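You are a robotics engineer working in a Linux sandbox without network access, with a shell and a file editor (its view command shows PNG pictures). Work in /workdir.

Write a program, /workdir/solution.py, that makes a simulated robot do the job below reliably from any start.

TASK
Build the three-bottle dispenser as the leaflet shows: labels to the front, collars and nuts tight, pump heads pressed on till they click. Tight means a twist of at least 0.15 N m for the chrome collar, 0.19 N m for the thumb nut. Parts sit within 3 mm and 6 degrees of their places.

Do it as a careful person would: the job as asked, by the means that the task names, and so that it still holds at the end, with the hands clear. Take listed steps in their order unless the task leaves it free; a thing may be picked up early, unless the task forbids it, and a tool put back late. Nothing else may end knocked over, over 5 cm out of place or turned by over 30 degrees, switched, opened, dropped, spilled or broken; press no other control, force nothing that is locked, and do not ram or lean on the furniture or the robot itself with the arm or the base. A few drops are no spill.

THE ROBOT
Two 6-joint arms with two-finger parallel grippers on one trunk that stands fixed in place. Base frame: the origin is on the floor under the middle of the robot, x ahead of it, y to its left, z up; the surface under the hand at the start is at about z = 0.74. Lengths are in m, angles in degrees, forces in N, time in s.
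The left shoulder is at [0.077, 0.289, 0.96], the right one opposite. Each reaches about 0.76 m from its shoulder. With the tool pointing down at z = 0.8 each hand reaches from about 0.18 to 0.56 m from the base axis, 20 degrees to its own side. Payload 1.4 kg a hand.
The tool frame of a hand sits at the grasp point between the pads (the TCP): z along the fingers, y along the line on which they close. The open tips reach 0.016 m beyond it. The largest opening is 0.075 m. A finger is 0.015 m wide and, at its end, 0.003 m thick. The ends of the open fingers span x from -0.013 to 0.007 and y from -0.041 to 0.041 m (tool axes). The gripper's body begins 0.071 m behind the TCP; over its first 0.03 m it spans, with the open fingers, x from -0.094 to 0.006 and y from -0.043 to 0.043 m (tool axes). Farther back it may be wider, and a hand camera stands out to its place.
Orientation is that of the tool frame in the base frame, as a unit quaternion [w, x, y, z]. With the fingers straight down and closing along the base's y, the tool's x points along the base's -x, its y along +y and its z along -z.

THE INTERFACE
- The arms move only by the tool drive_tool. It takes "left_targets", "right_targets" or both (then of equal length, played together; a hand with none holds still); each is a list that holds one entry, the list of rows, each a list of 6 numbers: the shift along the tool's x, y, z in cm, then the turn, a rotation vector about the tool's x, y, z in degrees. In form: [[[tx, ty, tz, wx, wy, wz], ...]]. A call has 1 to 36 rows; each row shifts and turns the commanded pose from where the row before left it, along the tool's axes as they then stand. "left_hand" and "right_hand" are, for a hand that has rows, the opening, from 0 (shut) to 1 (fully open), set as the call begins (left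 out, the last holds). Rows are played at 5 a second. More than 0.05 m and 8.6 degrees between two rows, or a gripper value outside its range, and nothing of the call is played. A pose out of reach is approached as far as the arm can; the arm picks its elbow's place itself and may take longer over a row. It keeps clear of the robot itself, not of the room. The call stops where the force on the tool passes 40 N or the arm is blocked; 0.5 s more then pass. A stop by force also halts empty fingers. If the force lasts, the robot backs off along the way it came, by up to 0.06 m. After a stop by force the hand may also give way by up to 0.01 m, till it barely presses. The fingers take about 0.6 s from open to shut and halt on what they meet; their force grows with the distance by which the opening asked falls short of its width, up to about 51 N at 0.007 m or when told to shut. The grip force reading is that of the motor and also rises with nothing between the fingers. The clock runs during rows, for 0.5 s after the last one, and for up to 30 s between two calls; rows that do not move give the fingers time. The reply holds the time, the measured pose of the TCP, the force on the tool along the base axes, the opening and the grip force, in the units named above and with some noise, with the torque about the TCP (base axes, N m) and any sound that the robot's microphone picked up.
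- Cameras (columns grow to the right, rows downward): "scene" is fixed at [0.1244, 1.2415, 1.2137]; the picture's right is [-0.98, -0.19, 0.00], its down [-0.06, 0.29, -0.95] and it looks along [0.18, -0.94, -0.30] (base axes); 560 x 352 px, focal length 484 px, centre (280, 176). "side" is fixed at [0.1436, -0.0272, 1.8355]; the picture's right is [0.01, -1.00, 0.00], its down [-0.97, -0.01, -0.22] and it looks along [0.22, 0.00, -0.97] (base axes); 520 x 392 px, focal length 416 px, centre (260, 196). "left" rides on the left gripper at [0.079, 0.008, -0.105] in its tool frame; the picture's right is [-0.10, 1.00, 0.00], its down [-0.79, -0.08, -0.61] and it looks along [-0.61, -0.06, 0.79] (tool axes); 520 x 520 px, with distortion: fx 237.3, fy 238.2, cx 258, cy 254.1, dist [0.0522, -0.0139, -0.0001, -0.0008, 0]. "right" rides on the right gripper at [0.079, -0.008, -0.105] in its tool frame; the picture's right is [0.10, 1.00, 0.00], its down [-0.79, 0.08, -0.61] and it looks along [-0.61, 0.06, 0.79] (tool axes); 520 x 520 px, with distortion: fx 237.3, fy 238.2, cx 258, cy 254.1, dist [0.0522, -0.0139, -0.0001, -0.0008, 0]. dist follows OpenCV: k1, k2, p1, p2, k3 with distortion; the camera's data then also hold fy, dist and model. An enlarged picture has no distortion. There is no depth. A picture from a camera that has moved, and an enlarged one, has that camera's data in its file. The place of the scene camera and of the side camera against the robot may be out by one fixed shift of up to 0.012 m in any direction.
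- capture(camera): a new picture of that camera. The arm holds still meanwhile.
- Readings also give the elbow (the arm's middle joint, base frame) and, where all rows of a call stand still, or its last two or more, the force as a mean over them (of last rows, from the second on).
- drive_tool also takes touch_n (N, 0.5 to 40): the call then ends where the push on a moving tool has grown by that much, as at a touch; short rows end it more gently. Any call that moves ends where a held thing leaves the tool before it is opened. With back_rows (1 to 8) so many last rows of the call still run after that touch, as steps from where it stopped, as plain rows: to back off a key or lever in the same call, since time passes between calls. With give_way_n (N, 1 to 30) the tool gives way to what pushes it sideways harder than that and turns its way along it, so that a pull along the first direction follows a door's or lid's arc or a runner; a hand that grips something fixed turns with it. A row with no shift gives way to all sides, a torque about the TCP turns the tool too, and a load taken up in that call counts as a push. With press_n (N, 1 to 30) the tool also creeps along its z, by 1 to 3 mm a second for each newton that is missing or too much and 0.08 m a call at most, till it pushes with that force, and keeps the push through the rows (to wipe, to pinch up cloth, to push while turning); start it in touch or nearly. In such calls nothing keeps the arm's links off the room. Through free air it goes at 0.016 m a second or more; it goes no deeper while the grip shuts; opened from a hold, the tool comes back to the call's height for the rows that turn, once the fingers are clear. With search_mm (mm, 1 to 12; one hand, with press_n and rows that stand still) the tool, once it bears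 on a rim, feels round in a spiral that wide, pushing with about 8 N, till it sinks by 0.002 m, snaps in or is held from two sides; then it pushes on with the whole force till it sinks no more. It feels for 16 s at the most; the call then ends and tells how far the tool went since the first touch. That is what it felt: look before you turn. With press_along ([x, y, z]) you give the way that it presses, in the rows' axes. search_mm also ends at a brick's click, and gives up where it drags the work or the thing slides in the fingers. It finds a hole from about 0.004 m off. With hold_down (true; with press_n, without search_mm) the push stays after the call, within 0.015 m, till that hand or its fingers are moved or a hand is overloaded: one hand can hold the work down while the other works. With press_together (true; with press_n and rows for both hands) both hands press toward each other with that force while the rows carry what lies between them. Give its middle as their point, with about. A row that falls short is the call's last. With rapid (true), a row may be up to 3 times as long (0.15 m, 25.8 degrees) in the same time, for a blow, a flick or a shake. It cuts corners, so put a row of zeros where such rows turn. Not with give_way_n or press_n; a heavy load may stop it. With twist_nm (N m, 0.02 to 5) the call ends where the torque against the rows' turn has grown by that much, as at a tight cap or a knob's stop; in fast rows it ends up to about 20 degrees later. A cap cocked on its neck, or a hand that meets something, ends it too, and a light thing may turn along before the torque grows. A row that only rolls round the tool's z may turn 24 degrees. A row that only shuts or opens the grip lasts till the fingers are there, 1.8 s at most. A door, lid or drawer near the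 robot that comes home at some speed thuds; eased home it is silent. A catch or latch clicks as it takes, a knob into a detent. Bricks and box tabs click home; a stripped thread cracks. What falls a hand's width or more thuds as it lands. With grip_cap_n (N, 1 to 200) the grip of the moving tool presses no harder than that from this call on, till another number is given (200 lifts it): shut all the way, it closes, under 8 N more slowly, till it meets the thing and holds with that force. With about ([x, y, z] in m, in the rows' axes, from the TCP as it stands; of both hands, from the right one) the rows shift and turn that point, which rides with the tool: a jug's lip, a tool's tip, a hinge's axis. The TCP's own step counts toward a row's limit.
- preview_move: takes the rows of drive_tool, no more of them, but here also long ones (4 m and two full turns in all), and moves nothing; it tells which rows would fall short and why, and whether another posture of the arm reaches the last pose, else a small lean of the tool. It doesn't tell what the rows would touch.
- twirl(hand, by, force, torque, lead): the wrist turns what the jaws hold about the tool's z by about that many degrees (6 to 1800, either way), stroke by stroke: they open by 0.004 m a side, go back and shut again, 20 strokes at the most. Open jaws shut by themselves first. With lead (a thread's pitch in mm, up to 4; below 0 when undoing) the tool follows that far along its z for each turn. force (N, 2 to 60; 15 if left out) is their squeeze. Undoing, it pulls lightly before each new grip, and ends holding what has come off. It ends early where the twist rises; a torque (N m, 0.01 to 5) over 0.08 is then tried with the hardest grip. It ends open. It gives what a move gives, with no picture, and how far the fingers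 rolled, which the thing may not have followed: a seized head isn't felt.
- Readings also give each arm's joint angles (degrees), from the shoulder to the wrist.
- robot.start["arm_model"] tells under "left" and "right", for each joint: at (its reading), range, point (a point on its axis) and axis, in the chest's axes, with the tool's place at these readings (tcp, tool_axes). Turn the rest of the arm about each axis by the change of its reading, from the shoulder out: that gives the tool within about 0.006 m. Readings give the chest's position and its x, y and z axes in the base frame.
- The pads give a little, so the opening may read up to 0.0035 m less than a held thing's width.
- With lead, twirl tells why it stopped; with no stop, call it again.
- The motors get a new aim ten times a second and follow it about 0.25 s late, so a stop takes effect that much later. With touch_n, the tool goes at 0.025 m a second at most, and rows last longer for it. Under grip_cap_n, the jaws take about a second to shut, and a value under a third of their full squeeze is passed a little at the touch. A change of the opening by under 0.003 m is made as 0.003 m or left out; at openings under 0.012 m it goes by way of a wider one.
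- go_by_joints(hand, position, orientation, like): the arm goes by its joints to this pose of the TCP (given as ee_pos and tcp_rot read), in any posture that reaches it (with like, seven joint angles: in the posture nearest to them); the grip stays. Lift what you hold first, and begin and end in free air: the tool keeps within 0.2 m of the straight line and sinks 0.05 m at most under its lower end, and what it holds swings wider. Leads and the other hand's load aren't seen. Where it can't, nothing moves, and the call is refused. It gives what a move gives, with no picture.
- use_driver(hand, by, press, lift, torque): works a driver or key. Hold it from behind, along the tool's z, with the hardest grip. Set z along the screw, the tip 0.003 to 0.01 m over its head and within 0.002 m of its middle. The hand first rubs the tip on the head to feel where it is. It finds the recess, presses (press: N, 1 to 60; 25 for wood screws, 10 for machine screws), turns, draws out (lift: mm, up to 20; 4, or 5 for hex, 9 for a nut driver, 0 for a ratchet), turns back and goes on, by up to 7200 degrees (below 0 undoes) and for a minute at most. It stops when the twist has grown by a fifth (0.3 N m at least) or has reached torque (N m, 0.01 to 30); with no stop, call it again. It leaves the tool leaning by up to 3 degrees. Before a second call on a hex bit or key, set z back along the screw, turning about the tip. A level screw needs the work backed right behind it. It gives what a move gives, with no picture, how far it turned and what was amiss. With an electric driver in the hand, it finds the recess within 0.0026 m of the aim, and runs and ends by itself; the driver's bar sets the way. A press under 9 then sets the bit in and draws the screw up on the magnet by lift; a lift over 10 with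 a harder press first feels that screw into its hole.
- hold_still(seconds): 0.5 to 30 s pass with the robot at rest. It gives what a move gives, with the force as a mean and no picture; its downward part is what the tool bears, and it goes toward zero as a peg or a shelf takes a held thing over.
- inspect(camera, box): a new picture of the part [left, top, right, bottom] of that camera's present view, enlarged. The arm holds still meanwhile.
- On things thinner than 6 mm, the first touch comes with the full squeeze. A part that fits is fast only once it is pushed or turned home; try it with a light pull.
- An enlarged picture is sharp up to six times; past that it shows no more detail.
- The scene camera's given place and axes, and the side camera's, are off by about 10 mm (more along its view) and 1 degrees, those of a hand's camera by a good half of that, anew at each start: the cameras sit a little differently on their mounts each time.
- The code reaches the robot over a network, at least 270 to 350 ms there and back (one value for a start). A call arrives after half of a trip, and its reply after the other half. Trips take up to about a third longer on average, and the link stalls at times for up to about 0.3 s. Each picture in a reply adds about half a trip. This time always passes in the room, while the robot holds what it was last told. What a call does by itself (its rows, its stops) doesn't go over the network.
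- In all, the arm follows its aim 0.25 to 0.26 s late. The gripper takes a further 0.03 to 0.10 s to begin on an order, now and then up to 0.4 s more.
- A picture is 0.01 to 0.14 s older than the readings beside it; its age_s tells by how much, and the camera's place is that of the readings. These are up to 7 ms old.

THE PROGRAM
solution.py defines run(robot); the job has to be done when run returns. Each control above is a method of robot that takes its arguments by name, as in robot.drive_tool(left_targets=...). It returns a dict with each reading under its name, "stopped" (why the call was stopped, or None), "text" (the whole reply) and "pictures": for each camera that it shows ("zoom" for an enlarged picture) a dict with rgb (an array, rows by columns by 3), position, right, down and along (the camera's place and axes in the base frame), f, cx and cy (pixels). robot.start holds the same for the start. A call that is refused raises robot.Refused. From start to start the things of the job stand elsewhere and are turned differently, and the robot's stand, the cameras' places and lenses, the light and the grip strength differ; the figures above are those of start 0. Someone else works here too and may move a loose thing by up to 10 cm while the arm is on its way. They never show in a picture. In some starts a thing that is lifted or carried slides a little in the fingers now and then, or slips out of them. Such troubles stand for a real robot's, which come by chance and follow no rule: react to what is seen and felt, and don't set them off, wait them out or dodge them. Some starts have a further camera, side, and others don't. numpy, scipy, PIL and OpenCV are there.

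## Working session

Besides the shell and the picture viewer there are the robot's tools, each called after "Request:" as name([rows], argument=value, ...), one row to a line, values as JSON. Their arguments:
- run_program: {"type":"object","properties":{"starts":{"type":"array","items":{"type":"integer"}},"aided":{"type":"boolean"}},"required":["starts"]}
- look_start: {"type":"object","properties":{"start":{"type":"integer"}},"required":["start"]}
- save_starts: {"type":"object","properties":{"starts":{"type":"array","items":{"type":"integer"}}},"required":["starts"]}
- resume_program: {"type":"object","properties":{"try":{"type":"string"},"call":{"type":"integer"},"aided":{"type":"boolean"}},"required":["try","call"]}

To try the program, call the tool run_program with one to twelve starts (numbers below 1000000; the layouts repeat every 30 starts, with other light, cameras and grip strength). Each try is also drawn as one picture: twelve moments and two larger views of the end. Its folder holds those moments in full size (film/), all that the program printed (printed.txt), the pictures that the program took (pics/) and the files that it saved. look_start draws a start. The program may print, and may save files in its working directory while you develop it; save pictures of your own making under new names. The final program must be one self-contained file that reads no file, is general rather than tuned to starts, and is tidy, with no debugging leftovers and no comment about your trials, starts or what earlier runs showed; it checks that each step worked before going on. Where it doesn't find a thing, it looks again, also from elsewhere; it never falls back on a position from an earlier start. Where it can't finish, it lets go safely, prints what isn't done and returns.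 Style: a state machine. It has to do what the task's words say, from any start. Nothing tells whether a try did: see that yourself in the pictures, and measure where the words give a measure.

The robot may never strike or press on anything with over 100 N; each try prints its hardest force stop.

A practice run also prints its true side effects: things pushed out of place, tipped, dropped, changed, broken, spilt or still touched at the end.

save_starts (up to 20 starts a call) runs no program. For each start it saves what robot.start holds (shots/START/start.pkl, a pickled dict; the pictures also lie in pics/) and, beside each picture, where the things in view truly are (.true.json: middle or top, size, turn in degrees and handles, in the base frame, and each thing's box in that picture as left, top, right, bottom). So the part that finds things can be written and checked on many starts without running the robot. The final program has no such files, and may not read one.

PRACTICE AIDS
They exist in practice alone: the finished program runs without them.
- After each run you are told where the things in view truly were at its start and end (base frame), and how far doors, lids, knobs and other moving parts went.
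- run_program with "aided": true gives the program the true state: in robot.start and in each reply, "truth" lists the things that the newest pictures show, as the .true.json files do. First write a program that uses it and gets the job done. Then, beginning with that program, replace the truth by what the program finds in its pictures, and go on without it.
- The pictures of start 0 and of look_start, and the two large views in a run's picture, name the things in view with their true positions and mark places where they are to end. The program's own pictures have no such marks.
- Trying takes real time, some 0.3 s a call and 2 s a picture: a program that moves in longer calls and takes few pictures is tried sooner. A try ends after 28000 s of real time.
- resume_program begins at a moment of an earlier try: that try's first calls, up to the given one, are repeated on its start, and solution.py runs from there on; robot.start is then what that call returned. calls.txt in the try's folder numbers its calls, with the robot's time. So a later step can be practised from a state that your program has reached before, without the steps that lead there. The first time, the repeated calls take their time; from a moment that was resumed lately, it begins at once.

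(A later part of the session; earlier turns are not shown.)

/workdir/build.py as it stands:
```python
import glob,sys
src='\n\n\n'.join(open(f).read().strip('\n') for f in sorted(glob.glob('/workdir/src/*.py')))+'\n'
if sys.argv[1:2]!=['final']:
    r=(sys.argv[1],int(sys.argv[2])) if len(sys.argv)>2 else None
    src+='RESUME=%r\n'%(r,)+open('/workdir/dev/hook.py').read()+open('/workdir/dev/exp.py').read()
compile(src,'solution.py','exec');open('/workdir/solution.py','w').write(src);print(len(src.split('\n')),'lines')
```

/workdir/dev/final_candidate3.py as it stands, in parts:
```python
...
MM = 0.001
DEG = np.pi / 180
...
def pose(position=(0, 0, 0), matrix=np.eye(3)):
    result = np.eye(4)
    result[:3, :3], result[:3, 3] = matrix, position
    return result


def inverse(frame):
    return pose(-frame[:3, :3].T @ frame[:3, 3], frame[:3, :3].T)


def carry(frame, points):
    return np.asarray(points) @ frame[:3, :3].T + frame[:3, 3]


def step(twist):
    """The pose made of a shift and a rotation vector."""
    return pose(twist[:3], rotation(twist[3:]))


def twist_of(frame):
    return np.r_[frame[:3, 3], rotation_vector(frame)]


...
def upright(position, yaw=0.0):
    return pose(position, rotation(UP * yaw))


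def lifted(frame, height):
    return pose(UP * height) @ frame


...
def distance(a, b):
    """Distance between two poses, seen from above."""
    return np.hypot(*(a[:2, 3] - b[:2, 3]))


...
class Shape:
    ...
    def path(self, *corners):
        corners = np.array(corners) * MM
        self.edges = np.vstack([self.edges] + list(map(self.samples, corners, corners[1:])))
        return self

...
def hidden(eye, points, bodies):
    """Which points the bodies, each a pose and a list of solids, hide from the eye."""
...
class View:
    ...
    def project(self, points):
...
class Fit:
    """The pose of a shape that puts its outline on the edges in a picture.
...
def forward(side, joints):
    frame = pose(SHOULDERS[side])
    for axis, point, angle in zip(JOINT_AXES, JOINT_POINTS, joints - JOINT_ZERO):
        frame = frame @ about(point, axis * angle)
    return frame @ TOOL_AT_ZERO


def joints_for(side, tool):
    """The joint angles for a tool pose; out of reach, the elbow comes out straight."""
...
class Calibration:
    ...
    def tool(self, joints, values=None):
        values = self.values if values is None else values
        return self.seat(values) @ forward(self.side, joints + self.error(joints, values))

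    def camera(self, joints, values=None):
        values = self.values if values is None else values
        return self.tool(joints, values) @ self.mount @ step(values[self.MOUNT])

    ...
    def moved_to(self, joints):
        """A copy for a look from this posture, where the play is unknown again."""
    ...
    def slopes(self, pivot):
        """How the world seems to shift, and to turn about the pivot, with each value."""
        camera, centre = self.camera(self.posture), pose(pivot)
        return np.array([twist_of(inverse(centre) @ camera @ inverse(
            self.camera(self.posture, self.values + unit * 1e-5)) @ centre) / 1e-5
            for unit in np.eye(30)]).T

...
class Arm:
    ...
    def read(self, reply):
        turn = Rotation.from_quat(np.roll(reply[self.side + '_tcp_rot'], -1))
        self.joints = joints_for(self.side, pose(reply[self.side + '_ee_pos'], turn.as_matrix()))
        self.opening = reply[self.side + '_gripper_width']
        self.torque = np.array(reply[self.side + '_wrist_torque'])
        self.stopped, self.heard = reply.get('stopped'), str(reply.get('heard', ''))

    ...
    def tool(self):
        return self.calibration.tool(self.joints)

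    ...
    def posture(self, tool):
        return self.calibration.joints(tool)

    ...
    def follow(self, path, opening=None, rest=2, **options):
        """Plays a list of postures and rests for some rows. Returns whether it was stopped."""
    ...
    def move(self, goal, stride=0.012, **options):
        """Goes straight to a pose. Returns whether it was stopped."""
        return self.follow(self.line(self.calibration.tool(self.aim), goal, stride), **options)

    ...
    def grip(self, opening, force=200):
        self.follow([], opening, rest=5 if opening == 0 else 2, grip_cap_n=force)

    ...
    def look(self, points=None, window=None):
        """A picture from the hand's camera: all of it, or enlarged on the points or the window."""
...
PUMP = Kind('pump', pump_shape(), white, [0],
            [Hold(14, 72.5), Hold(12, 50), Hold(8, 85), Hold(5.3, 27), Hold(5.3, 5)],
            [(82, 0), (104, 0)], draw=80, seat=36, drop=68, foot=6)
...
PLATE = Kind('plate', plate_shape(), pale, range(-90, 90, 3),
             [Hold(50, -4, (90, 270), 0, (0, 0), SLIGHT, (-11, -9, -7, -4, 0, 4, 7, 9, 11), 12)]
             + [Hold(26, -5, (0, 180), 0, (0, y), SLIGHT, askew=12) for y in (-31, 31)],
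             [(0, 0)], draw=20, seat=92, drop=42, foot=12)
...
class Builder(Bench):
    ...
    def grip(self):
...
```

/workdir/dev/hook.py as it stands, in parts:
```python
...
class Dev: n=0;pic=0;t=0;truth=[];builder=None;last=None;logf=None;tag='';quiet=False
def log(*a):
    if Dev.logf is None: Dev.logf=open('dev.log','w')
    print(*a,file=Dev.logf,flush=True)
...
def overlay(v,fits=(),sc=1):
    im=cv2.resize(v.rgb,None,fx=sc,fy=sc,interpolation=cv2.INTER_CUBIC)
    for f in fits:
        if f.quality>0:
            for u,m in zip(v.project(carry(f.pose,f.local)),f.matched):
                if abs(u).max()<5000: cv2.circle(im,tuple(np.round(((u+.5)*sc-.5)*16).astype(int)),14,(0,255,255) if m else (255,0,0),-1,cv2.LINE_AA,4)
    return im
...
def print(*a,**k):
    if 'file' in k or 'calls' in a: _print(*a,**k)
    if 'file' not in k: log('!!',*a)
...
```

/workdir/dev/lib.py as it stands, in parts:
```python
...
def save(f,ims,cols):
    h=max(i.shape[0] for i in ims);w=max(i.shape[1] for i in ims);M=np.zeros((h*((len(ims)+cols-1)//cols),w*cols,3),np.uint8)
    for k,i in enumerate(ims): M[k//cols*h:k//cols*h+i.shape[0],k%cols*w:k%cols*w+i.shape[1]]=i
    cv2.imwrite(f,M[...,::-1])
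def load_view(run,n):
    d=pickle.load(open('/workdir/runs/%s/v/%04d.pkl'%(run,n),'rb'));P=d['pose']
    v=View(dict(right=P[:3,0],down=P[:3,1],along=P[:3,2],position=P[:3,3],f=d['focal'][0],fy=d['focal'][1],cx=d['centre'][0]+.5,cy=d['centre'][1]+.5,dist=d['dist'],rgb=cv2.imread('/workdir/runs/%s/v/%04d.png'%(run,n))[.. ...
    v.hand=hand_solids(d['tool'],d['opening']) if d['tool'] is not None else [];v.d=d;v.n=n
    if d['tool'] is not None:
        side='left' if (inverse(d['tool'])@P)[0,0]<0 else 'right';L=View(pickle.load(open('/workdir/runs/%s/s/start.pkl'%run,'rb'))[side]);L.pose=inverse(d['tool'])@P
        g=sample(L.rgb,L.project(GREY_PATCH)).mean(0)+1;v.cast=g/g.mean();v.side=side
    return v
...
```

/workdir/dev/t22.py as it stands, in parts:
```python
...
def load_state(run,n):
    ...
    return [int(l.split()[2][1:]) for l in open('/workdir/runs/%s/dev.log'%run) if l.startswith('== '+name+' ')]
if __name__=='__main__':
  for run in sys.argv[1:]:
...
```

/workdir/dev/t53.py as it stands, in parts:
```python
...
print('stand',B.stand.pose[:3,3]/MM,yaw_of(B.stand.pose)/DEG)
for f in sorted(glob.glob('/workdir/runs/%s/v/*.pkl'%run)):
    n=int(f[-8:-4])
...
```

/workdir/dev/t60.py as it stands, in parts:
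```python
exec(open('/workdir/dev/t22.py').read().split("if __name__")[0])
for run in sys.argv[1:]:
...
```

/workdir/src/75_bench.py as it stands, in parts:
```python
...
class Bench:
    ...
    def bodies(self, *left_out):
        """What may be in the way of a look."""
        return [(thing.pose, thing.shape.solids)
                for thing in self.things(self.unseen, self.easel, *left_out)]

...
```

View /tmp/m.png

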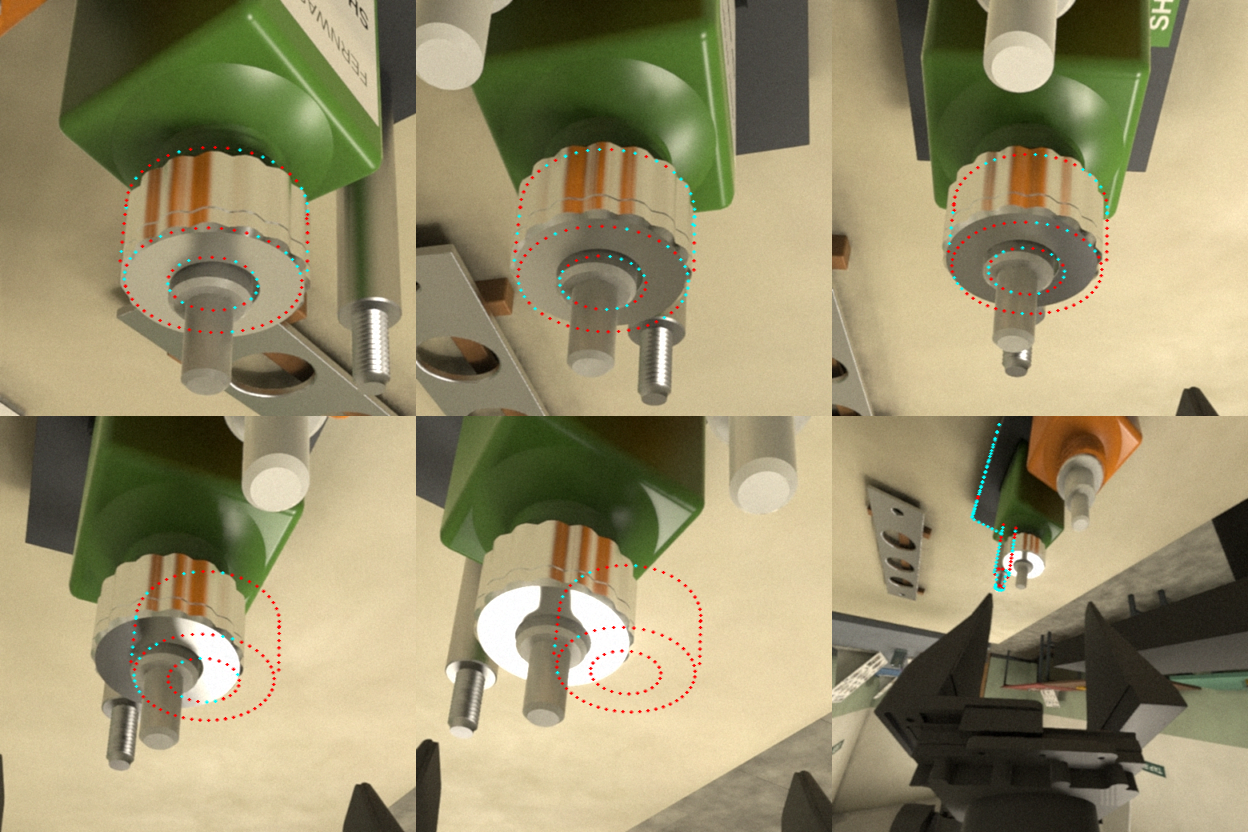

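```bash
cd /workdir; ls runs/033_start72/pics | head -5;  ls runs/033_start72/pics | wc -l; ls runs/034_start72/pics | head -50 | tr '\n' ' '; f=$(ls runs/034_start72/pics/*right*.json | tail -1); cat $f | head -c 900
```

```text
000_left.json
000_left.png
000_right.json
000_right.png
000_scene.json
1076
288_zoom.json 288_zoom.png 289_zoom.json 289_zoom.png 291_zoom.json 291_zoom.png 292_scene.json 292_scene.png 293_side.json 293_side.png 295_zoom.json 295_zoom.png 297_zoom.json 297_zoom.png 299_zoom.json 299_zoom.png 301_zoom.json 301_zoom.png 303_zoom.json 303_zoom.png 305_zoom.json 305_zoom.png 307_zoom.json 307_zoom.png 309_zoom.json 309_zoom.png 311_zoom.json 311_zoom.png 313_zoom.json 313_zoom.png 314_right.json 314_right.png {"position": [0.4723, 0.008, 0.9514], "right": [-0.8557, -0.4992, -0.1363], "down": [-0.2748, 0.215, 0.9371], "along": [-0.4386, 0.8393, -0.3212], "f": 237.3, "cx": 258.0, "cy": 254.1, "fy": 238.2, "dist": [0.0522, -0.0139, -0.0001, -0.0008, 0], "model": "radial", "age_s": 0.074}
```

```bash
cd /workdir; cat > /tmp/t.py <<'EOF'
exec(open('/workdir/dev/t22.py').read().split("if __name__")[0])
import os
run='033_start72';b=load_state(run,244);a=b.arm;c=a.calibration.moved_to(a.joints)
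js=sorted(glob.glob('/workdir/runs/%s/pics/*_right.json'%run),key=lambda f:int(os.path.basename(f).split('_')[0]))[1:]
k=0;U=np.repeat([MM,DEG],3)
for f in sorted(glob.glob('/workdir/runs/%s/v/*.pkl'%run)):
    n=int(f[-8:-4]);d=pickle.load(open(f,'rb'))
    if not np.any(d['dist']) or (inverse(d['tool'])@d['pose'])[0,0]<0: continue
    J=json.load(open(js[k]));k+=1
    P=pose(J['position'],Rotation.from_matrix(np.array([J['right'],J['down'],J['along']]).T).as_matrix());q=joints_for('right',P@inverse(c.mount))
    fs=[x for x in d['fits'] if x['shape']=='STAND']
    if not fs: continue
    x=max(fs,key=lambda x:x['quality']);true=b.stand.pose@inverse(x['pose'])@d['pose']
    C=pose(b.stand.pose[:3,3]);print(n,'q%.2f'%x['quality'],q/DEG,twist_of(inverse(C)@c.camera(q)@inverse(true)@C)/U,'%.0f'%(distance(P,d['pose'])/MM))
    if k>44:break
EOF
python3 /tmp/t.py
```

```text
32 q0.72 [27.87 26.14 73.06 65.73 -3.22  8.85] [-1.5  -0.89  0.62 -0.33  0.15  0.06] 0
34 q0.77 [46.79 32.15 71.95 53.97 -4.54  0.61] [-1.3   0.22 -1.02 -0.04  0.1   0.12] 14
37 q0.72 [ 19.47  39.73  63.19  62.2  -41.97 -90.77] [ 0.85  0.59  0.51  0.11 -0.2   0.11] 14
40 q0.82 [ 60.21  46.86  47.3   69.56   1.98 -63.86] [ 0.26  0.32  0.44 -0.06  0.01 -0.06] 17
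43 q0.69 [ 47.16   2.2  125.51   9.01  -5.68 -20.24] [-0.98  0.67 -0.09 -0.03 -0.02  0.16] 14
46 q0.79 [ 51.02   4.02 122.77  17.48  18.4   48.36] [-0.24  0.29 -0.1  -0.01 -0.01  0.1 ] 13
49 q0.69 [33.95 36.58 60.18 67.05 -4.83 58.47] [-0.11  0.7   0.29  0.09  0.01  0.07] 15
52 q0.75 [62.71 31.21 79.6  65.67 27.68 99.76] [-0.57  0.17 -0.78 -0.06  0.16  0.08] 11
169 q0.73 [49.9  42.4  58.03 45.79 -0.88  4.86] [ 0.21  1.09  0.25  0.12 -0.04  0.  ] 14
172 q0.74 [50.19 41.37 60.47 43.53 -0.66  5.01] [-0.19  1.16  0.26  0.16  0.03 -0.06] 14
178 q0.70 [50.27 42.44 67.88 33.93 -0.41  5.06] [-0.2   1.04  0.26  0.16  0.01 -0.11] 14
189 q0.74 [44.85 38.04 63.6  51.75 -3.07  1.45] [-0.81  0.78  0.19  0.04  0.05  0.03] 14
192 q0.76 [45.02 36.16 67.21 48.83 -3.05  1.67] [-0.66  0.87  0.12  0.05  0.05  0.03] 14
198 q0.72 [45.13 36.74 74.35 39.9  -2.89  1.86] [-0.74  0.56  0.3   0.    0.06  0.09] 14
209 q0.67 [42.18 30.15 74.94 53.27 12.28 40.49] [-0.69 -0.27 -0.62 -0.12  0.07  0.08] 12
212 q0.67 [41.99 29.02 77.51 51.46 12.3  40.65] [ 0.75 -1.5   0.02 -0.12 -0.02 -0.1 ] 12
215 q0.68 [41.91 28.69 78.31 50.51 12.69 40.66] [ 1.59 -1.76  0.27 -0.09 -0.08 -0.18] 12
218 q0.67 [41.68 28.68 78.39 50.31 12.7  40.61] [ 1.56 -2.26 -0.12 -0.14 -0.04 -0.18] 12
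225 q0.65 [41.49 30.35 82.96 43.99 12.72 40.33] [ 1.33 -1.81  0.38 -0.07 -0.06 -0.14] 12
235 q0.70 [50.28 41.33 67.57 36.64 -0.11  4.86] [-0.9  -0.12 -0.7  -0.08  0.09 -0.  ] 14
238 q0.72 [50.49 41.51 67.57 36.44  0.05  5.05] [-0.97  0.24 -0.73 -0.06  0.07 -0.  ] 14
376 q0.59 [43.54 33.27 73.93 41.62 -1.3  -4.09] [-0.4   0.19 -0.15 -0.05 -0.01  0.06] 14
379 q0.84 [ 32.04  25.63  88.85  60.21 -39.95 -98.11] [-2.35  0.45 -0.46 -0.02  0.17  0.19] 16
383 q0.71 [56.11 40.35 59.94 79.92 34.53 83.84] [-0.89 -0.73  0.2  -0.13  0.1   0.11] 9
423 q0.87 [ 22.97   9.88 125.8   25.46  -9.7  -13.53] [-2.52  0.14 -1.49 -0.09  0.24  0.14] 19
426 q0.92 [   9.51   25.82  109.48   56.45  -33.28 -106.8 ] [-4.88 -0.21 -1.14 -0.07  0.59  0.08] 23
430 q0.93 [27.43 33.   90.31 62.42 25.47 82.95] [-4.17 -2.42 -1.84 -0.27  0.58  0.1 ] 11
465 q0.00 [-0.88 38.49 70.85 46.27  5.67  0.25] [-1.19 -0.32 -0.46  0.01  0.11  0.02] 21
468 q0.72 [-17.02  55.8   50.61  73.02 -41.4  -93.32] [ 2.83 -0.82  0.22  0.07 -0.11 -0.33] 29
472 q0.00 [ 1.04 37.79 80.88 51.65 27.64 85.45] [-1.48 -0.13  0.04  0.05  0.19  0.02] 19
475 q0.00 [-5.05 40.66 75.76 41.28 -5.68 -1.83] [-0.44  0.01 -0.17  0.02  0.04  0.02] 22
478 q0.86 [ -21.94   30.3    89.6    57.62  -39.47 -101.61] [-4.03  0.76 -1.11 -0.06  0.14  0.35] 32
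482 q0.00 [ 2.72 40.94 66.23 72.52 35.37 82.21] [-1.77 -0.48 -0.15 -0.01  0.22  0.03] 19
485 q0.00 [20.26 46.25 65.37 28.81  4.9  -3.79] [ 0.25 -0.07  0.03  0.01 -0.08  0.01] 15
488 q0.45 [ 11.78  62.    38.99  66.66 -31.94 -75.02] [-6.61 -1.14 -0.37 -0.17  0.7   0.36] 19
491 q0.00 [17.64 53.49 50.26 56.91 11.56 60.75] [-0.4  -0.39 -0.01 -0.02  0.03  0.03] 13
494 q0.00 [30.4  38.89 61.11 36.57  5.87 16.32] [ 0.71  0.21  0.15  0.03 -0.08  0.01] 13
497 q0.44 [ 29.1   47.79  47.37  47.66  -6.92 -25.33] [-6.53  0.92 -0.67 -0.17  0.59  0.52] 15
500 q0.00 [40.85 57.68 41.36 48.22 27.83 58.88] [ 0.15  0.02  0.37  0.02 -0.02  0.01] 8
503 q0.00 [ 6.   38.53 69.62 46.39  5.07  0.58] [-0.24 -0.36 -0.34 -0.03  0.01  0.03] 19
506 q0.65 [-13.39  37.99  75.69  62.17 -39.42 -98.93] [-3.97  0.1  -1.24 -0.08  0.28  0.24] 29
510 q0.00 [ 7.8  39.47 78.24 52.23 27.64 85.48] [-1.83 -0.64 -0.41 -0.04  0.19  0.05] 16
513 q0.00 [76.12 50.01 50.04 38.58 -0.27 11.2 ] [ 0.15  1.29  0.59  0.16 -0.05  0.01] 20
516 q0.00 [77.22 49.04 52.52 36.35 -1.2   2.7 ] [ 0.1   1.29  0.59  0.17 -0.05  0.01] 19
519 q0.00 [77.19 48.69 52.94 36.22 -1.2   2.67] [ 0.1   1.29  0.58  0.17 -0.05  0.01] 19
```

```bash
cd /workdir; cat > /tmp/t.py <<'EOF'
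exec(open('/workdir/dev/t22.py').read().split("if __name__")[0])
from scipy.optimize import least_squares
run='034_start72';b=load_state(run,244);a=b.arm;U=np.repeat([MM,DEG],3)
v=load_view(run,270);a.joints=a.posture(v.d['tool']);print(a.joints/DEG)
X=[];u=[];F=[]
for t in [b.stand,[t for t in b.loose if t.kind is PLATE][0],b.plan.thing]+[t for t in b.built if t.kind is PUMP][1:2]:
    fs=[Fit(v,t.shape,pose((x*MM,y*MM,0))@t.pose,np.array([5*MM]*3+[2*DEG]*3),[]if t is not b.stand else b.bodies(t)) for x in (0,10,20,30) for y in (-15,-5,5)]
    f=max(fs,key=lambda f:f.quality);print(f.quality,f.count,(f.pose-t.pose)[:3,3]/MM);F.append(f)
    if f.quality>.6:X.append(carry(t.pose,f.local[f.matched]));u.append(v.project(carry(f.pose,f.local[f.matched])))
X=np.vstack(X);u=np.vstack(u);C=pose(b.plan.goal[:3,3])
r=least_squares(lambda p:(v.project(carry(C@step(p*U)@inverse(C),X))-u).ravel(),np.zeros(6));print(r.x,np.std(r.fun))
c=a.calibration.moved_to(a.joints);S=c.slopes(C[:3,3])[:,24:];print(np.linalg.solve(S,r.x*U)/DEG);print((S*DEG/U[:,None]).T)
save('/tmp/m.png',[overlay(v,F,2,X[::4])],1)
EOF
python3 /tmp/t.py
```

```text
[ 44.71  59.37  33.98  70.07 -30.25 -67.81]
0.7821782178217822 79 [21.12 -5.37 -0.05]
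0.7415730337078652 198 [28.29  4.05 -2.98]
0.9009009009009009 100 [18.81 -3.76  4.77]
0.7653631284916201 137 [21.33 -1.2   1.9 ]
[20.58 -1.9   1.47 -0.38 -0.96 -0.91] 1.9052492511726007
[ 1.3  -6.82 13.51 -6.57 -0.85  0.64]
[[ 7.03 -6.05  0.09  0.01  0.   -1.  ]
 [ 1.47  1.52  8.91  0.69 -0.72  0.01]
 [ 3.18  3.12  4.94  0.69 -0.72  0.01]
 [ 3.76  3.62  0.6   0.69 -0.72  0.01]
 [-2.86  2.72  0.83  0.71  0.68  0.2 ]
 [ 1.07  0.47  0.01  0.19 -0.46  0.87]]
```

View /tmp/m.png

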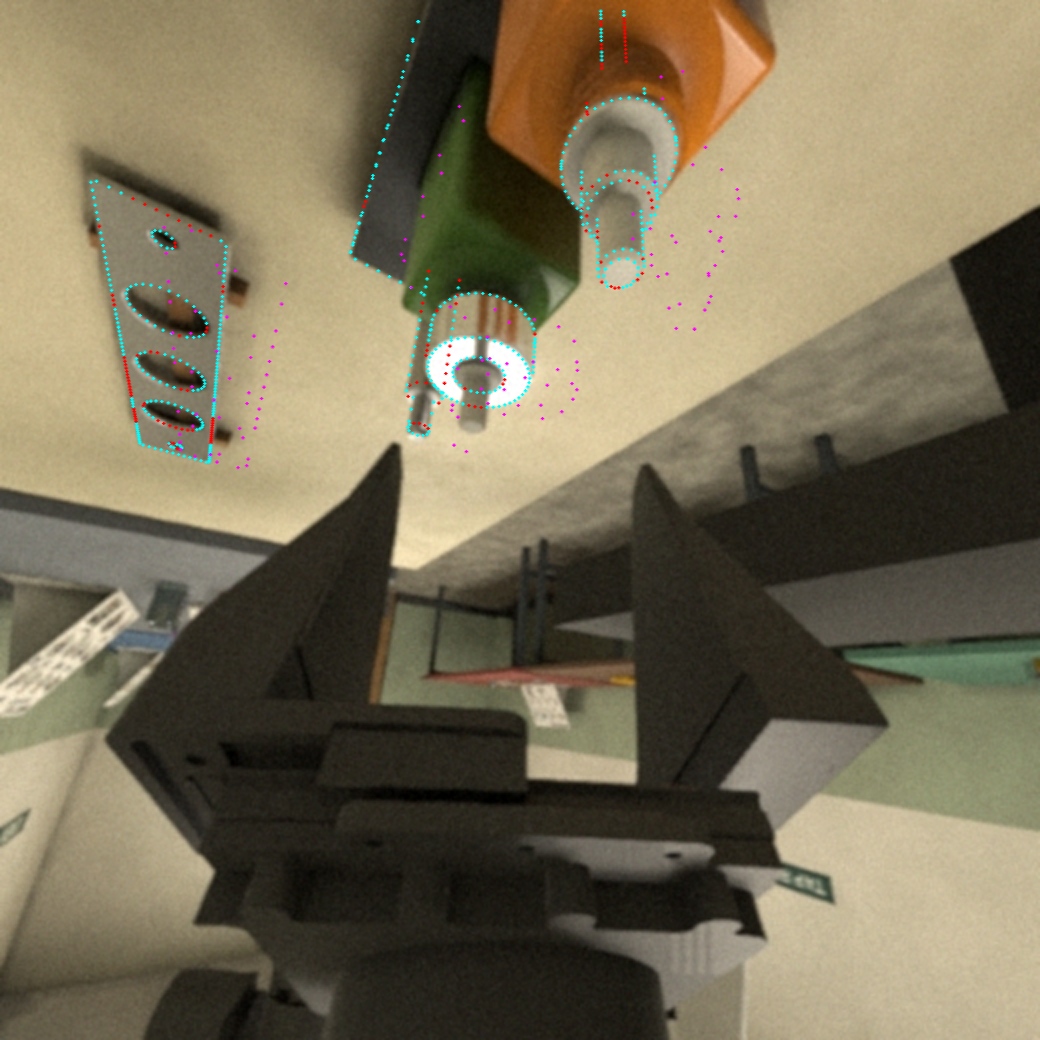

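```bash
cd /workdir; cat > /tmp/t.py <<'EOF'
exec(open('/workdir/dev/t22.py').read().split("if __name__")[0])
run='034_start72';b=load_state(run,244);a=b.arm;c=a.calibration
W=upright((.42,.05,.74),0)@inverse(b.stand.pose)
for n,q in dict(az45=[50.4,41.7,69.2,34.5,-.5,4.6],az70=[47.9,42.9,66.7,37.4,-13.7,-19.3],az85=[46.4,46.2,60.3,44.5,-21.2,-34.4],az100=[45.5,51.3,50.7,54.7,-27.1,-50.6],low=[44.8,59.5,43,60.8,-30.2,-68.4],high=[44.7,60.1,34.4,69.1,-30.2,-68.2],v37=[19.47,39.73,63.19,62.2,-41.97,-90.77],v40=[60.21,46.86,47.3,69.56,1.98,-63.86],v43=[47.16,2.2,125.51,9.01,-5.68,-20.24],v52=[62.71,31.21,79.6,65.67,27.68,99.76],v468=[-17.02,55.8,50.61,73.02,-41.4,-93.32]).items():
    q=np.array(q)*DEG;R=forward('right',q);print(n,R[:3,3]/MM,((W@c.tool(q))-R)[:3,3]/MM,'cam',(R@c.mount)[:3,3]/MM,'wrist',carry(R,(-.044,0,-.1663))/MM)
EOF
python3 /tmp/t.py; grep -c . runs/034_start72/printed.txt; python3 -c "
import pickle;d=pickle.load(open('/workdir/shots/12/start.pkl','rb'));print(d['arm_model']['right'])" | cut -c1-1500
```

```text
az45 [404.35 124.06 903.09] [ 12.57 -16.41 -13.01] cam [325.22  25.61 945.07] wrist [ 371.02   75.95 1064.85]
az70 [407.31 122.04 904.66] [ 11.74 -15.41 -13.57] cam [374.12  -0.39 944.95] wrist [ 389.14   64.27 1065.67]
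az85 [409.87 120.99 904.88] [ 10.99 -14.88 -13.32] cam [408.    -5.75 945.47] wrist [ 403.69   60.91 1065.95]
az100 [410.57 121.65 903.61] [ 10.47 -14.6  -12.6 ] cam [440.34  -1.31 944.97] wrist [ 415.66   61.92 1064.85]
low [418.09 123.66 866.63] [ 10.09 -14.95 -11.58] cam [476.36  12.56 911.08] wrist [ 429.63   67.05 1028.66]
high [416.52 120.82 899.  ] [ 10.06 -14.53 -11.42] cam [474.52   9.64 943.61] wrist [ 428.7    64.86 1061.2 ]
v37 [505.09 -59.39 947.44] [  3.37  -7.74 -11.01] cam [ 549.9  -181.77  974.45] wrist [ 493.65 -146.69 1095.22]
v40 [352.47 119.87 947.89] [ 14.62 -16.59  -7.41] cam [ 385.38   34.22 1044.31] wrist [ 299.51  118.38 1111.56]
v43 [328.18  -8.87 917.67] [ 11.17 -14.39 -14.58] cam [ 277.49 -129.39  942.59] wrist [ 271.73  -71.67 1067.54]
v52 [291.4   63.79 914.34] [ 15.07 -17.76  -4.77] cam [185.98 121.38 971.64] wrist [ 248.75   65.85 1080.98]
v468 [ 555.99 -371.28  868.98] [-2.27  4.26 -6.31] cam [ 529.13 -498.71  896.42] wrist [ 529.55 -443.73 1022.73]
1
{'at': [27.83, 9.99, 0.0, 95.0, 74.6, 89.55, 27.33], 'range': [[-148.0, 173.0], [-88.0, 118.0], [0.0, 0.0], [2.0, 175.0], [-88.0, 88.0], [2.0, 178.0], [-118.0, 118.0]], 'point': [[0.06, -0.3, -0.0409], [0.0777, -0.2906, 0.0], [0.0777, -0.2906, 0.0], [0.1182, -0.2693, 0.26], [0.3412, -0.1515, 0.2546], [0.3766, -0.1329, 0.1809], [0.3418, -0.1509, 0.1453]], 'axis': [[0.0, 0.0, 1.0], [-0.4669, 0.8843, 0.0], [0.0, 0.0, 0.0], [-0.4669, 0.8843, 0.0], [-0.4669, 0.8843, 0.0], [-0.8843, -0.4669, -0.0072], [0.0028, 0.0103, -0.9999]], 'slides': [False, False, False, False, False, False, False], 'tcp': [0.2981, -0.15, 0.0142], 'tool_axes': [[-1.0, -0.0088, -0.0028], [-0.0088, 0.9999, 0.0103], [0.0028, 0.0103, -0.9999]]}
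```

```bash
cd /workdir; python3 - <<'EOF'
import cv2,numpy as np
o=[]
for c in('side','scene'):
    a=cv2.imread('runs/033_start72/pics/000_%s.png'%c);b=cv2.imread('runs/034_start72/%s_x.png'%c)
    g=lambda x:cv2.cvtColor(x,cv2.COLOR_BGR2GRAY)
    m=np.dstack([g(a),g(a),g(b)]);o.append(cv2.resize(m,(1000,int(1000*m.shape[0]/m.shape[1])),interpolation=cv2.INTER_CUBIC))
cv2.imwrite('/tmp/m.png',np.vstack(o))
EOF
```

```text
(no output)
```

View /tmp/m.png

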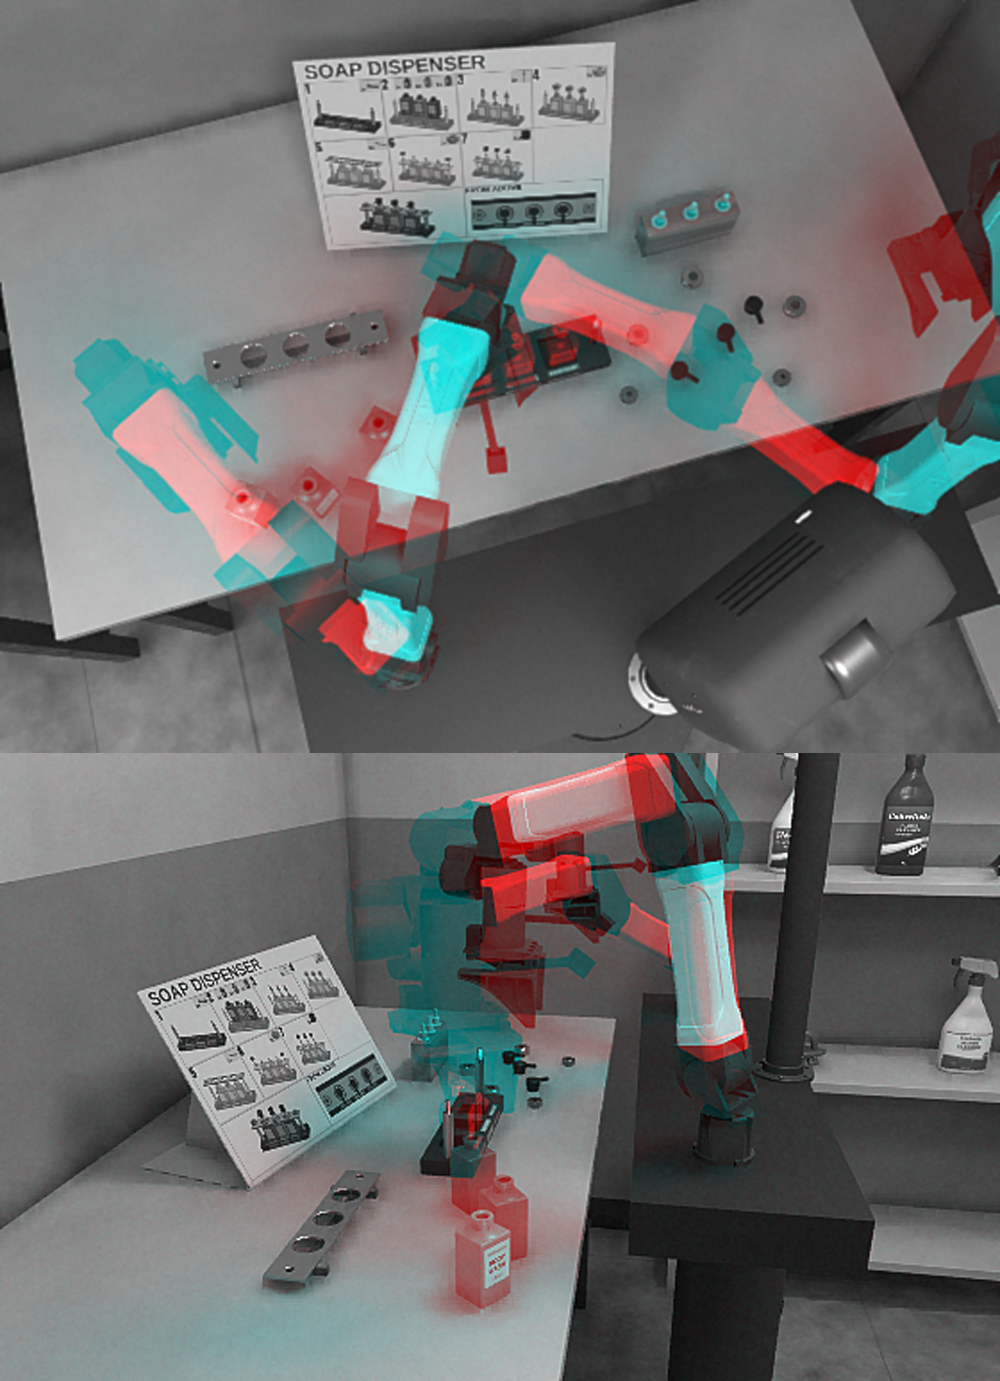

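```bash
cd /workdir; sed -n 1,100p src/20_shapes.py; grep -n "class Edges" -A45 src/30_vision.py
```

```text
# -------------------------------------------------------------------------------- shapes

class Shape:
    """The edges and solids of a thing. Its sizes are given in millimetres."""

    def __init__(self, spacing):
        self.spacing = spacing * MM
        self.edges = np.zeros((0, 6))       # points, each with the edge's direction
        self.tubes = []                     # round walls: their outline depends on the eye
        self.solids = []

    def samples(self, start, end):
        length = np.linalg.norm(end - start)
        count = max(2, round(length / self.spacing))
        share = (np.arange(count)[:, None] + 0.5) / count
        return np.c_[start + share * (end - start), np.tile((end - start) / length, (count, 1))]

    def path(self, *corners):
        corners = np.array(corners) * MM
        self.edges = np.vstack([self.edges] + list(map(self.samples, corners, corners[1:])))
        return self

    def rectangle(self, xs, ys, zs):
        a, b, d, c = box_corners(xs, ys, zs)
        return self.path(a, b, c, d, a)

    def ring(self, radius, z, centre=(0, 0)):
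        count = max(12, round(2 * np.pi * radius * MM / self.spacing))
        self.edges = np.vstack([self.edges, np.c_[
            circle_points(radius, z, centre, count) * MM,
            circle_points(1, 0, count=count)[:, [1, 0, 2]] * [-1, 1, 0]]])
        return self

    def block(self, xs, ys, zs):
        self.solids.append(Solid(np.array(box_corners(xs, ys, zs)) * MM))
        return self

    def rounded_block(self, xs, ys, zs, radius):
        inner = np.array(box_corners(*[(a + radius, b - radius) for a, b in (xs, ys, zs)])) * MM
        self.tubes += [(inner[i], inner[i + bit], radius * MM, radius * MM)
                       for i in range(8) for bit in (1, 2, 4) if not i & bit]
        around = np.array([p for p in box_corners(*[(-1, 0, 1)] * 3) if any(p)])
        around = around / np.linalg.norm(around, axis=1, keepdims=True) * radius * MM
        self.solids.append(Solid((inner[:, None] + around).reshape(-1, 3)))
        return self

    def cone(self, radii, low, high, centre=(0, 0)):
        self.solids.append(Solid(np.vstack([circle_points(radius, z, centre)
                                            for radius, z in zip(radii, (low, high))]) * MM))
        self.tubes.append((np.r_[centre, low] * MM, np.r_[centre, high] * MM,
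                           radii[0] * MM, radii[1] * MM))
        return self

    def cylinder(self, radius, low, high, centre=(0, 0)):
        return self.cone((radius, radius), low, high, centre)

    def outline(self, eye):
        """The edge points that the shape itself does not hide from the eye."""
        found = [self.edges]
        for start, end, first, second in self.tubes:
            length = np.linalg.norm(end - start)
            axis = (end - start) / length
            along = (eye - start) @ axis
            toward = eye - start - axis * along
            away = np.linalg.norm(toward) + 1e-9
            ratio = (first + (second - first) * along / length) / away
            for turn in (-1, 1) if abs(ratio) < 1 else ():
                side = rotation(axis * turn * np.arccos(ratio)) @ toward / away
                found.append(self.samples(start + first * side, end + second * side))
        found = np.vstack(found)
        for solid in self.solids:
            found = found[solid.entry(eye, found[:, :3], -0.1 * MM) == 1]
        return found


POCKETS = (62, 0, -62)
POSTS = (116, -116)


def stand_shape():
    shape = Shape(5).block((-38, 38), (-132, 132), (0, 24))
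    for z in (0, 24):
        shape.rectangle((-38, 38), (-132, 132), (z,))
    for x, y, _ in box_corners((-38, 38), (-132, 132), (0,)):
        shape.path((x, y, 0), (x, y, 24))
    for y in POCKETS:
        shape.rectangle((-34.8, -27.8), (y - 23, y + 23), (24,))
        shape.rectangle((-38,), (y - 26, y + 26), (4.7, 18.1))
    for centre in [(0, y) for y in POSTS]:
        shape.cylinder(6.9, 24, 92, centre).ring(6.9, 92, centre)
        shape.cylinder(3.9, 92, 108.5, centre).ring(3.9, 108.5, centre)
    return shape


def bottle_shape():
    shape = Shape(2.5).rounded_block((-22, 22), (-22, 22), (0, 81), 3.6)
    shape.rectangle((-22,), (-18, 18), (26, 72.5)).block((-8, 8), (-8, 8), (81, 97))
    return shape.cylinder(11.9, 86, 96).ring(11.9, 96).ring(7.2, 97.5)


64:class Edges:
65-    """What a picture shows across the outline of a shape at a given pose."""
66-
67-    def __init__(self, view, shape, frame, pivot, others, reach):
68-        local = shape.outline(carry(inverse(frame), view.pose[:3, 3]))
69-        points, along = carry(frame, local[:, :3]), local[:, 3:] @ frame[:3, :3].T
70-        seen = view.sees(points, others)
71-        self.share = seen.mean()
72-        self.local, points, along = local[seen, :3], points[seen], along[seen]
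73-        self.pixels = view.project(points)
74-        slopes = np.stack([view.project(points + axis * 1e-5) - self.pixels
75-                           for axis in np.eye(3)], -1) / 1e-5
76-        tangent = np.einsum('nij,nj->ni', slopes, along)
77-        tangent /= np.linalg.norm(tangent, axis=1, keepdims=True) + 1e-9
78-        normal = tangent[:, ::-1] * [1, -1]
79-        push = np.einsum('ni,nij->nj', normal, slopes)
80-        self.jacobian = np.c_[push, np.cross(points - pivot, push)]
81-        self.noise = np.hypot(0.35, 0.12 * MM * np.linalg.norm(push, axis=1))
82-        self.offsets = np.arange(-int(reach) - 2, int(reach) + 2.1, 0.5)
83-        across = self.pixels[:, None] + self.offsets[:, None] * normal[:, None]
84-        profile = sum(sample(view.light, across + side * tangent[:, None])
85-                      for side in (-1.5, 0, 1.5)) / 3
86-        self.offsets = self.offsets[2:-2]
87-        change = profile[:, 4:] - profile[:, :-4]
88-        self.slope = np.linalg.norm(change, axis=2)
89-        self.contrast = np.linalg.norm(change / (profile[:, 4:] + profile[:, :-4] + 0.03), axis=2)
90-
91-    def scores(self, twists, slack):
92-        """How well the outline would lie on edges after each of these small moves."""
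93-        strength = (self.contrast / (self.contrast + 0.15)).astype(np.float32)
94-        strength = cv2.dilate(strength, np.ones((1, 2 * int(slack) + 1)))
95-        strength = cv2.GaussianBlur(strength, (4 * int(slack) + 3, 1), 0)
96-        index = np.round((twists @ self.jacobian.T - self.offsets[0]) * 2).astype(int)
97-        index = np.clip(index, 0, len(self.offsets) - 1)
98-        return strength[np.arange(len(strength)), index].sum(1)
99-
100-    def nearest(self, reach):
101-        """For each point, the offset of the edge beside it and whether it is distinct."""
102-        slope = self.slope
103-        peak = (slope[:, 1:-1] >= slope[:, :-2]) & (slope[:, 1:-1] > slope[:, 2:])
104-        merit = peak * np.sqrt(self.contrast[:, 1:-1]) * np.exp(
105-            -0.5 * (self.offsets[1:-1] / reach) ** 2)
106-        rows, best = np.arange(len(slope)), merit.argmax(1) + 1
107-        before, top, after = (slope[rows, best + shift] for shift in (-1, 0, 1))
108-        offset = self.offsets[best] + 0.25 * (before - after) / np.minimum(
109-            before - 2 * top + after, -1e-9)
```

```bash
cd /workdir; cat > dev/exp.py <<'EOF'
def experiment(b):
    a=b.arm;r=b.robot
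    a.grip(.07);a.move(lifted(a.tool,.04))
    for q in ([44.7,53,36,69,-30,-68],[38,53,36,69,-30,-68],[31,53,36,69,-30,-68],[24,53,36,69,-30,-68],[24,53,36,69,-30,-90],[24,53,36,69,-15,-90],[24,53,36,55,-30,-90],[24,43,56,59,-30,-90],[24,33,76,49,-30,-90],[35,33,76,49,-30,-68],[44.7,33,76,49,-30,-68],[44.7,43,56,59,-30,-68],[44.7,48,46,64,-30,-68],[44.7,53,36,69,-15,-68],[44.7,53,36,69,0,-68],[44.7,53,36,69,0,0]):
        q=np.array(q)*DEG;a.follow(list(np.linspace(a.aim,q,8)),rest=3);a.look();log(a.joints/DEG,Dev.last['right_joint angles'],Dev.last['chest position'])
    return True
EOF
python3 build.py 033_start72 244
```

```text
2379 lines
```

Request:
resume_program(try="033_start72", call=244, aided=true)

```text
start 72: the program ran to its end; ended at 623 s after 34 calls; force stops 0; side effects: none; picture: runs/035_start72/film.png
truly, at the start (base frame, m): square shampoo bottle middle [0.309, 0.365, 0.789], turned -53.0 degrees; white pump middle [0.55, -0.202, 0.795], turned -90.0 degrees; square body wash bottle middle [0.317, 0.451, 0.789], turned -126.0 degrees; white pump middle [0.55, -0.25, 0.795], turned -90.0 degrees; square hand soap bottle middle [0.366, 0.257, 0.789], turned 46.0 degrees; white pump middle [0.55, -0.298, 0.795], turned -90.0 degrees; locking plate middle [0.532, 0.348, 0.754], turned -91.0 degrees; chrome collar middle [0.414, -0.133, 0.747], turned -110.0 degrees; pump head middle [0.338, -0.178, 0.75], turned -51.0 degrees; chrome collar middle [0.478, -0.239, 0.747], turned -123.0 degrees; pump head middle [0.372, -0.255, 0.75], turned -95.0 degrees; chrome collar middle [0.394, -0.368, 0.747], turned -71.0 degrees; pump head middle [0.401, -0.309, 0.75], turned -89.0 degrees; thumb nut middle [0.332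, -0.092, 0.747], turned 116.0 degrees; thumb nut middle [0.296, -0.311, 0.747], turned -72.0 degrees; dispenser stand middle [0.42, 0.05, 0.795], turned -90.0 degrees
truly, at the end (base frame, m): square shampoo bottle middle [0.42, 0.112, 0.795], turned -91.0 degrees; white pump middle [0.421, 0.052, 0.825], turned -106.0 degrees; square body wash bottle middle [0.42, 0.051, 0.795], turned -90.0 degrees; white pump middle [0.422, -0.013, 0.825], turned -136.0 degrees; square hand soap bottle middle [0.421, -0.013, 0.795], turned -90.0 degrees; white pump middle [0.421, 0.112, 0.825], turned -90.0 degrees; locking plate middle [0.532, 0.348, 0.754], turned -91.0 degrees; chrome collar middle [0.42, 0.112, 0.848], turned 156.0 degrees; pump head middle [0.338, -0.178, 0.75], turned -51.0 degrees; chrome collar middle [0.478, -0.239, 0.747], turned -123.0 degrees; pump head middle [0.372, -0.255, 0.75], turned -95.0 degrees; chrome collar middle [0.394, -0.368, 0.747], turned -71.0 degrees; pump head middle [0.401, -0.309, 0.75], turned -89.0 degrees; thumb nut middle [0.332, -0.092, 0.747], turned 116.0 degrees; thumb nut middle [0.296, -0.311, 0.747], turned -72.0 degrees; dispenser stand middle [0.42, 0.05, 0.795], turned -90.0 degrees
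calls 278 time 622.0 real 36
```

```bash
cd /workdir; cat > /tmp/t.py <<'EOF'
exec(open('/workdir/dev/t22.py').read().split("if __name__")[0])
run='035_start72';b=load_state(run,244);a=b.arm;U=np.repeat([MM,DEG],3)
class Comp:
    def __init__(s,ts):s.ts=ts;s.solids=[]
    def outline(s,eye):
        out=[]
        for t in s.ts:
            o=t.shape.outline(carry(inverse(t.pose),eye));o=np.c_[carry(t.pose,o[:,:3]),o[:,3:]@t.pose[:3,:3].T]
            o=o[~hidden(eye,o[:,:3],[(x.pose,x.shape.solids) for x in s.ts if x is not t])]
            out.append(o if t is b.stand else o[::2])
        return np.vstack(out)
S=Comp([b.stand,*b.built,b.plan.thing]);ims=[];P=b.plan.goal[:3,3]
for n in range(248,279,2):
    v=load_view(run,n);q=a.posture(v.d['tool'])
    fs=[Fit(v,S,pose((x*MM,y*MM,0)),np.array([4*MM]*3+[1.5*DEG]*3),[],P) for x in (0,10,20) for y in (-6,2)]
    f=max(fs,key=lambda f:f.quality*f.count)
    for _ in range(2): f=Fit(v,S,f.pose,np.array([2*MM]*3+[1.5*DEG]*3),[],P)
    tw=twist_of(pose(-P)@f.pose@pose(P));print(n,q.round(2)/DEG//1,'q%.2f'%f.quality,f.count,tw/U);ims.append(overlay(v,[f],1)[:300,60:460])
save('/tmp/m.png',ims,4)
EOF
python3 /tmp/t.py; grep "^\[" runs/035_start72/dev.log | head -3
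```

```text
248 [ 44.  52.  39.  66. -31. -69.] q0.54 162 [15.59  0.25 -1.32  0.17 -1.13 -0.88]
250 [ 38.  51.  40.  65. -30. -68.] q0.60 255 [16.32 -3.25  5.06  1.54 -0.18 -0.55]
252 [ 30.  50.  41.  65. -30. -68.] q0.56 275 [16.03 -3.04  2.47  0.7  -0.19 -0.73]
254 [ 24.  50.  42.  64. -30. -68.] q0.59 281 [14.87 -2.27  2.46  0.39 -0.04 -0.66]
256 [ 24.  49.  43.  64. -30. -89.] q0.70 360 [14.83 -3.24  2.77  0.09 -0.95 -0.59]
258 [ 24.  50.  42.  64. -16. -89.] q0.76 289 [14.93 -4.37  2.19 -0.58 -1.66 -0.58]
260 [ 24.  50.  41.  51. -29. -90.] q0.62 192 [12.5  -0.69 -0.23  0.67 -2.73 -0.9 ]
262 [ 24.  41.  60.  55. -30. -89.] q0.68 348 [ 5.07 -2.41  1.39  0.03 -0.39 -0.17]
264 [ 24.  32.  78.  46. -30. -89.] q0.61 308 [ 0.19 -1.07  0.31  0.   -0.25  0.01]
266 [ 34.  32.  78.  46. -30. -68.] q0.55 289 [ 0.01 -1.13  3.26  1.19  0.84  0.76]
268 [ 44.  32.  77.  46. -30. -68.] q0.63 190 [-0.71  0.68  0.2  -0.25  0.36  0.38]
270 [ 44.  41.  59.  55. -30. -68.] q0.54 177 [ 0.26  2.63 -1.63 -0.2   0.07  0.29]
272 [ 44.  46.  49.  60. -30. -68.] q0.56 177 [ 5.92  3.38 -2.8  -0.14 -0.62 -0.17]
274 [ 44.  50.  41.  64. -15. -68.] q0.61 301 [12.89 -2.43  2.78  1.    0.21 -0.23]
276 [ 44.  51.  40.  65.  -1. -68.] q0.60 370 [13.83 -3.49  1.52  0.39 -0.23 -0.7 ]
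278 [44. 51. 40. 65.  0.  0.] q0.62 419 [13.09 -2.    2.24 -0.02 -0.45 -0.49]
[ 44.7  52.1  39.8  66.3 -30.2 -68. ] [44.7, 52.1, 0.0, 39.7, 66.3, 59.8, -67.9] [-0.0, -0.0, 0.96]
[ 38.2  51.3  40.9  65.7 -29.8 -67.7] [38.2, 51.2, 0.0, 41.1, 65.5, 60.2, -67.7] [-0.0, -0.0, 0.96]
[ 30.9  50.7  42.   65.2 -29.8 -67.8] [30.9, 50.6, 0.0, 42.3, 64.9, 60.2, -67.7] [-0.0, -0.0, 0.96]
```

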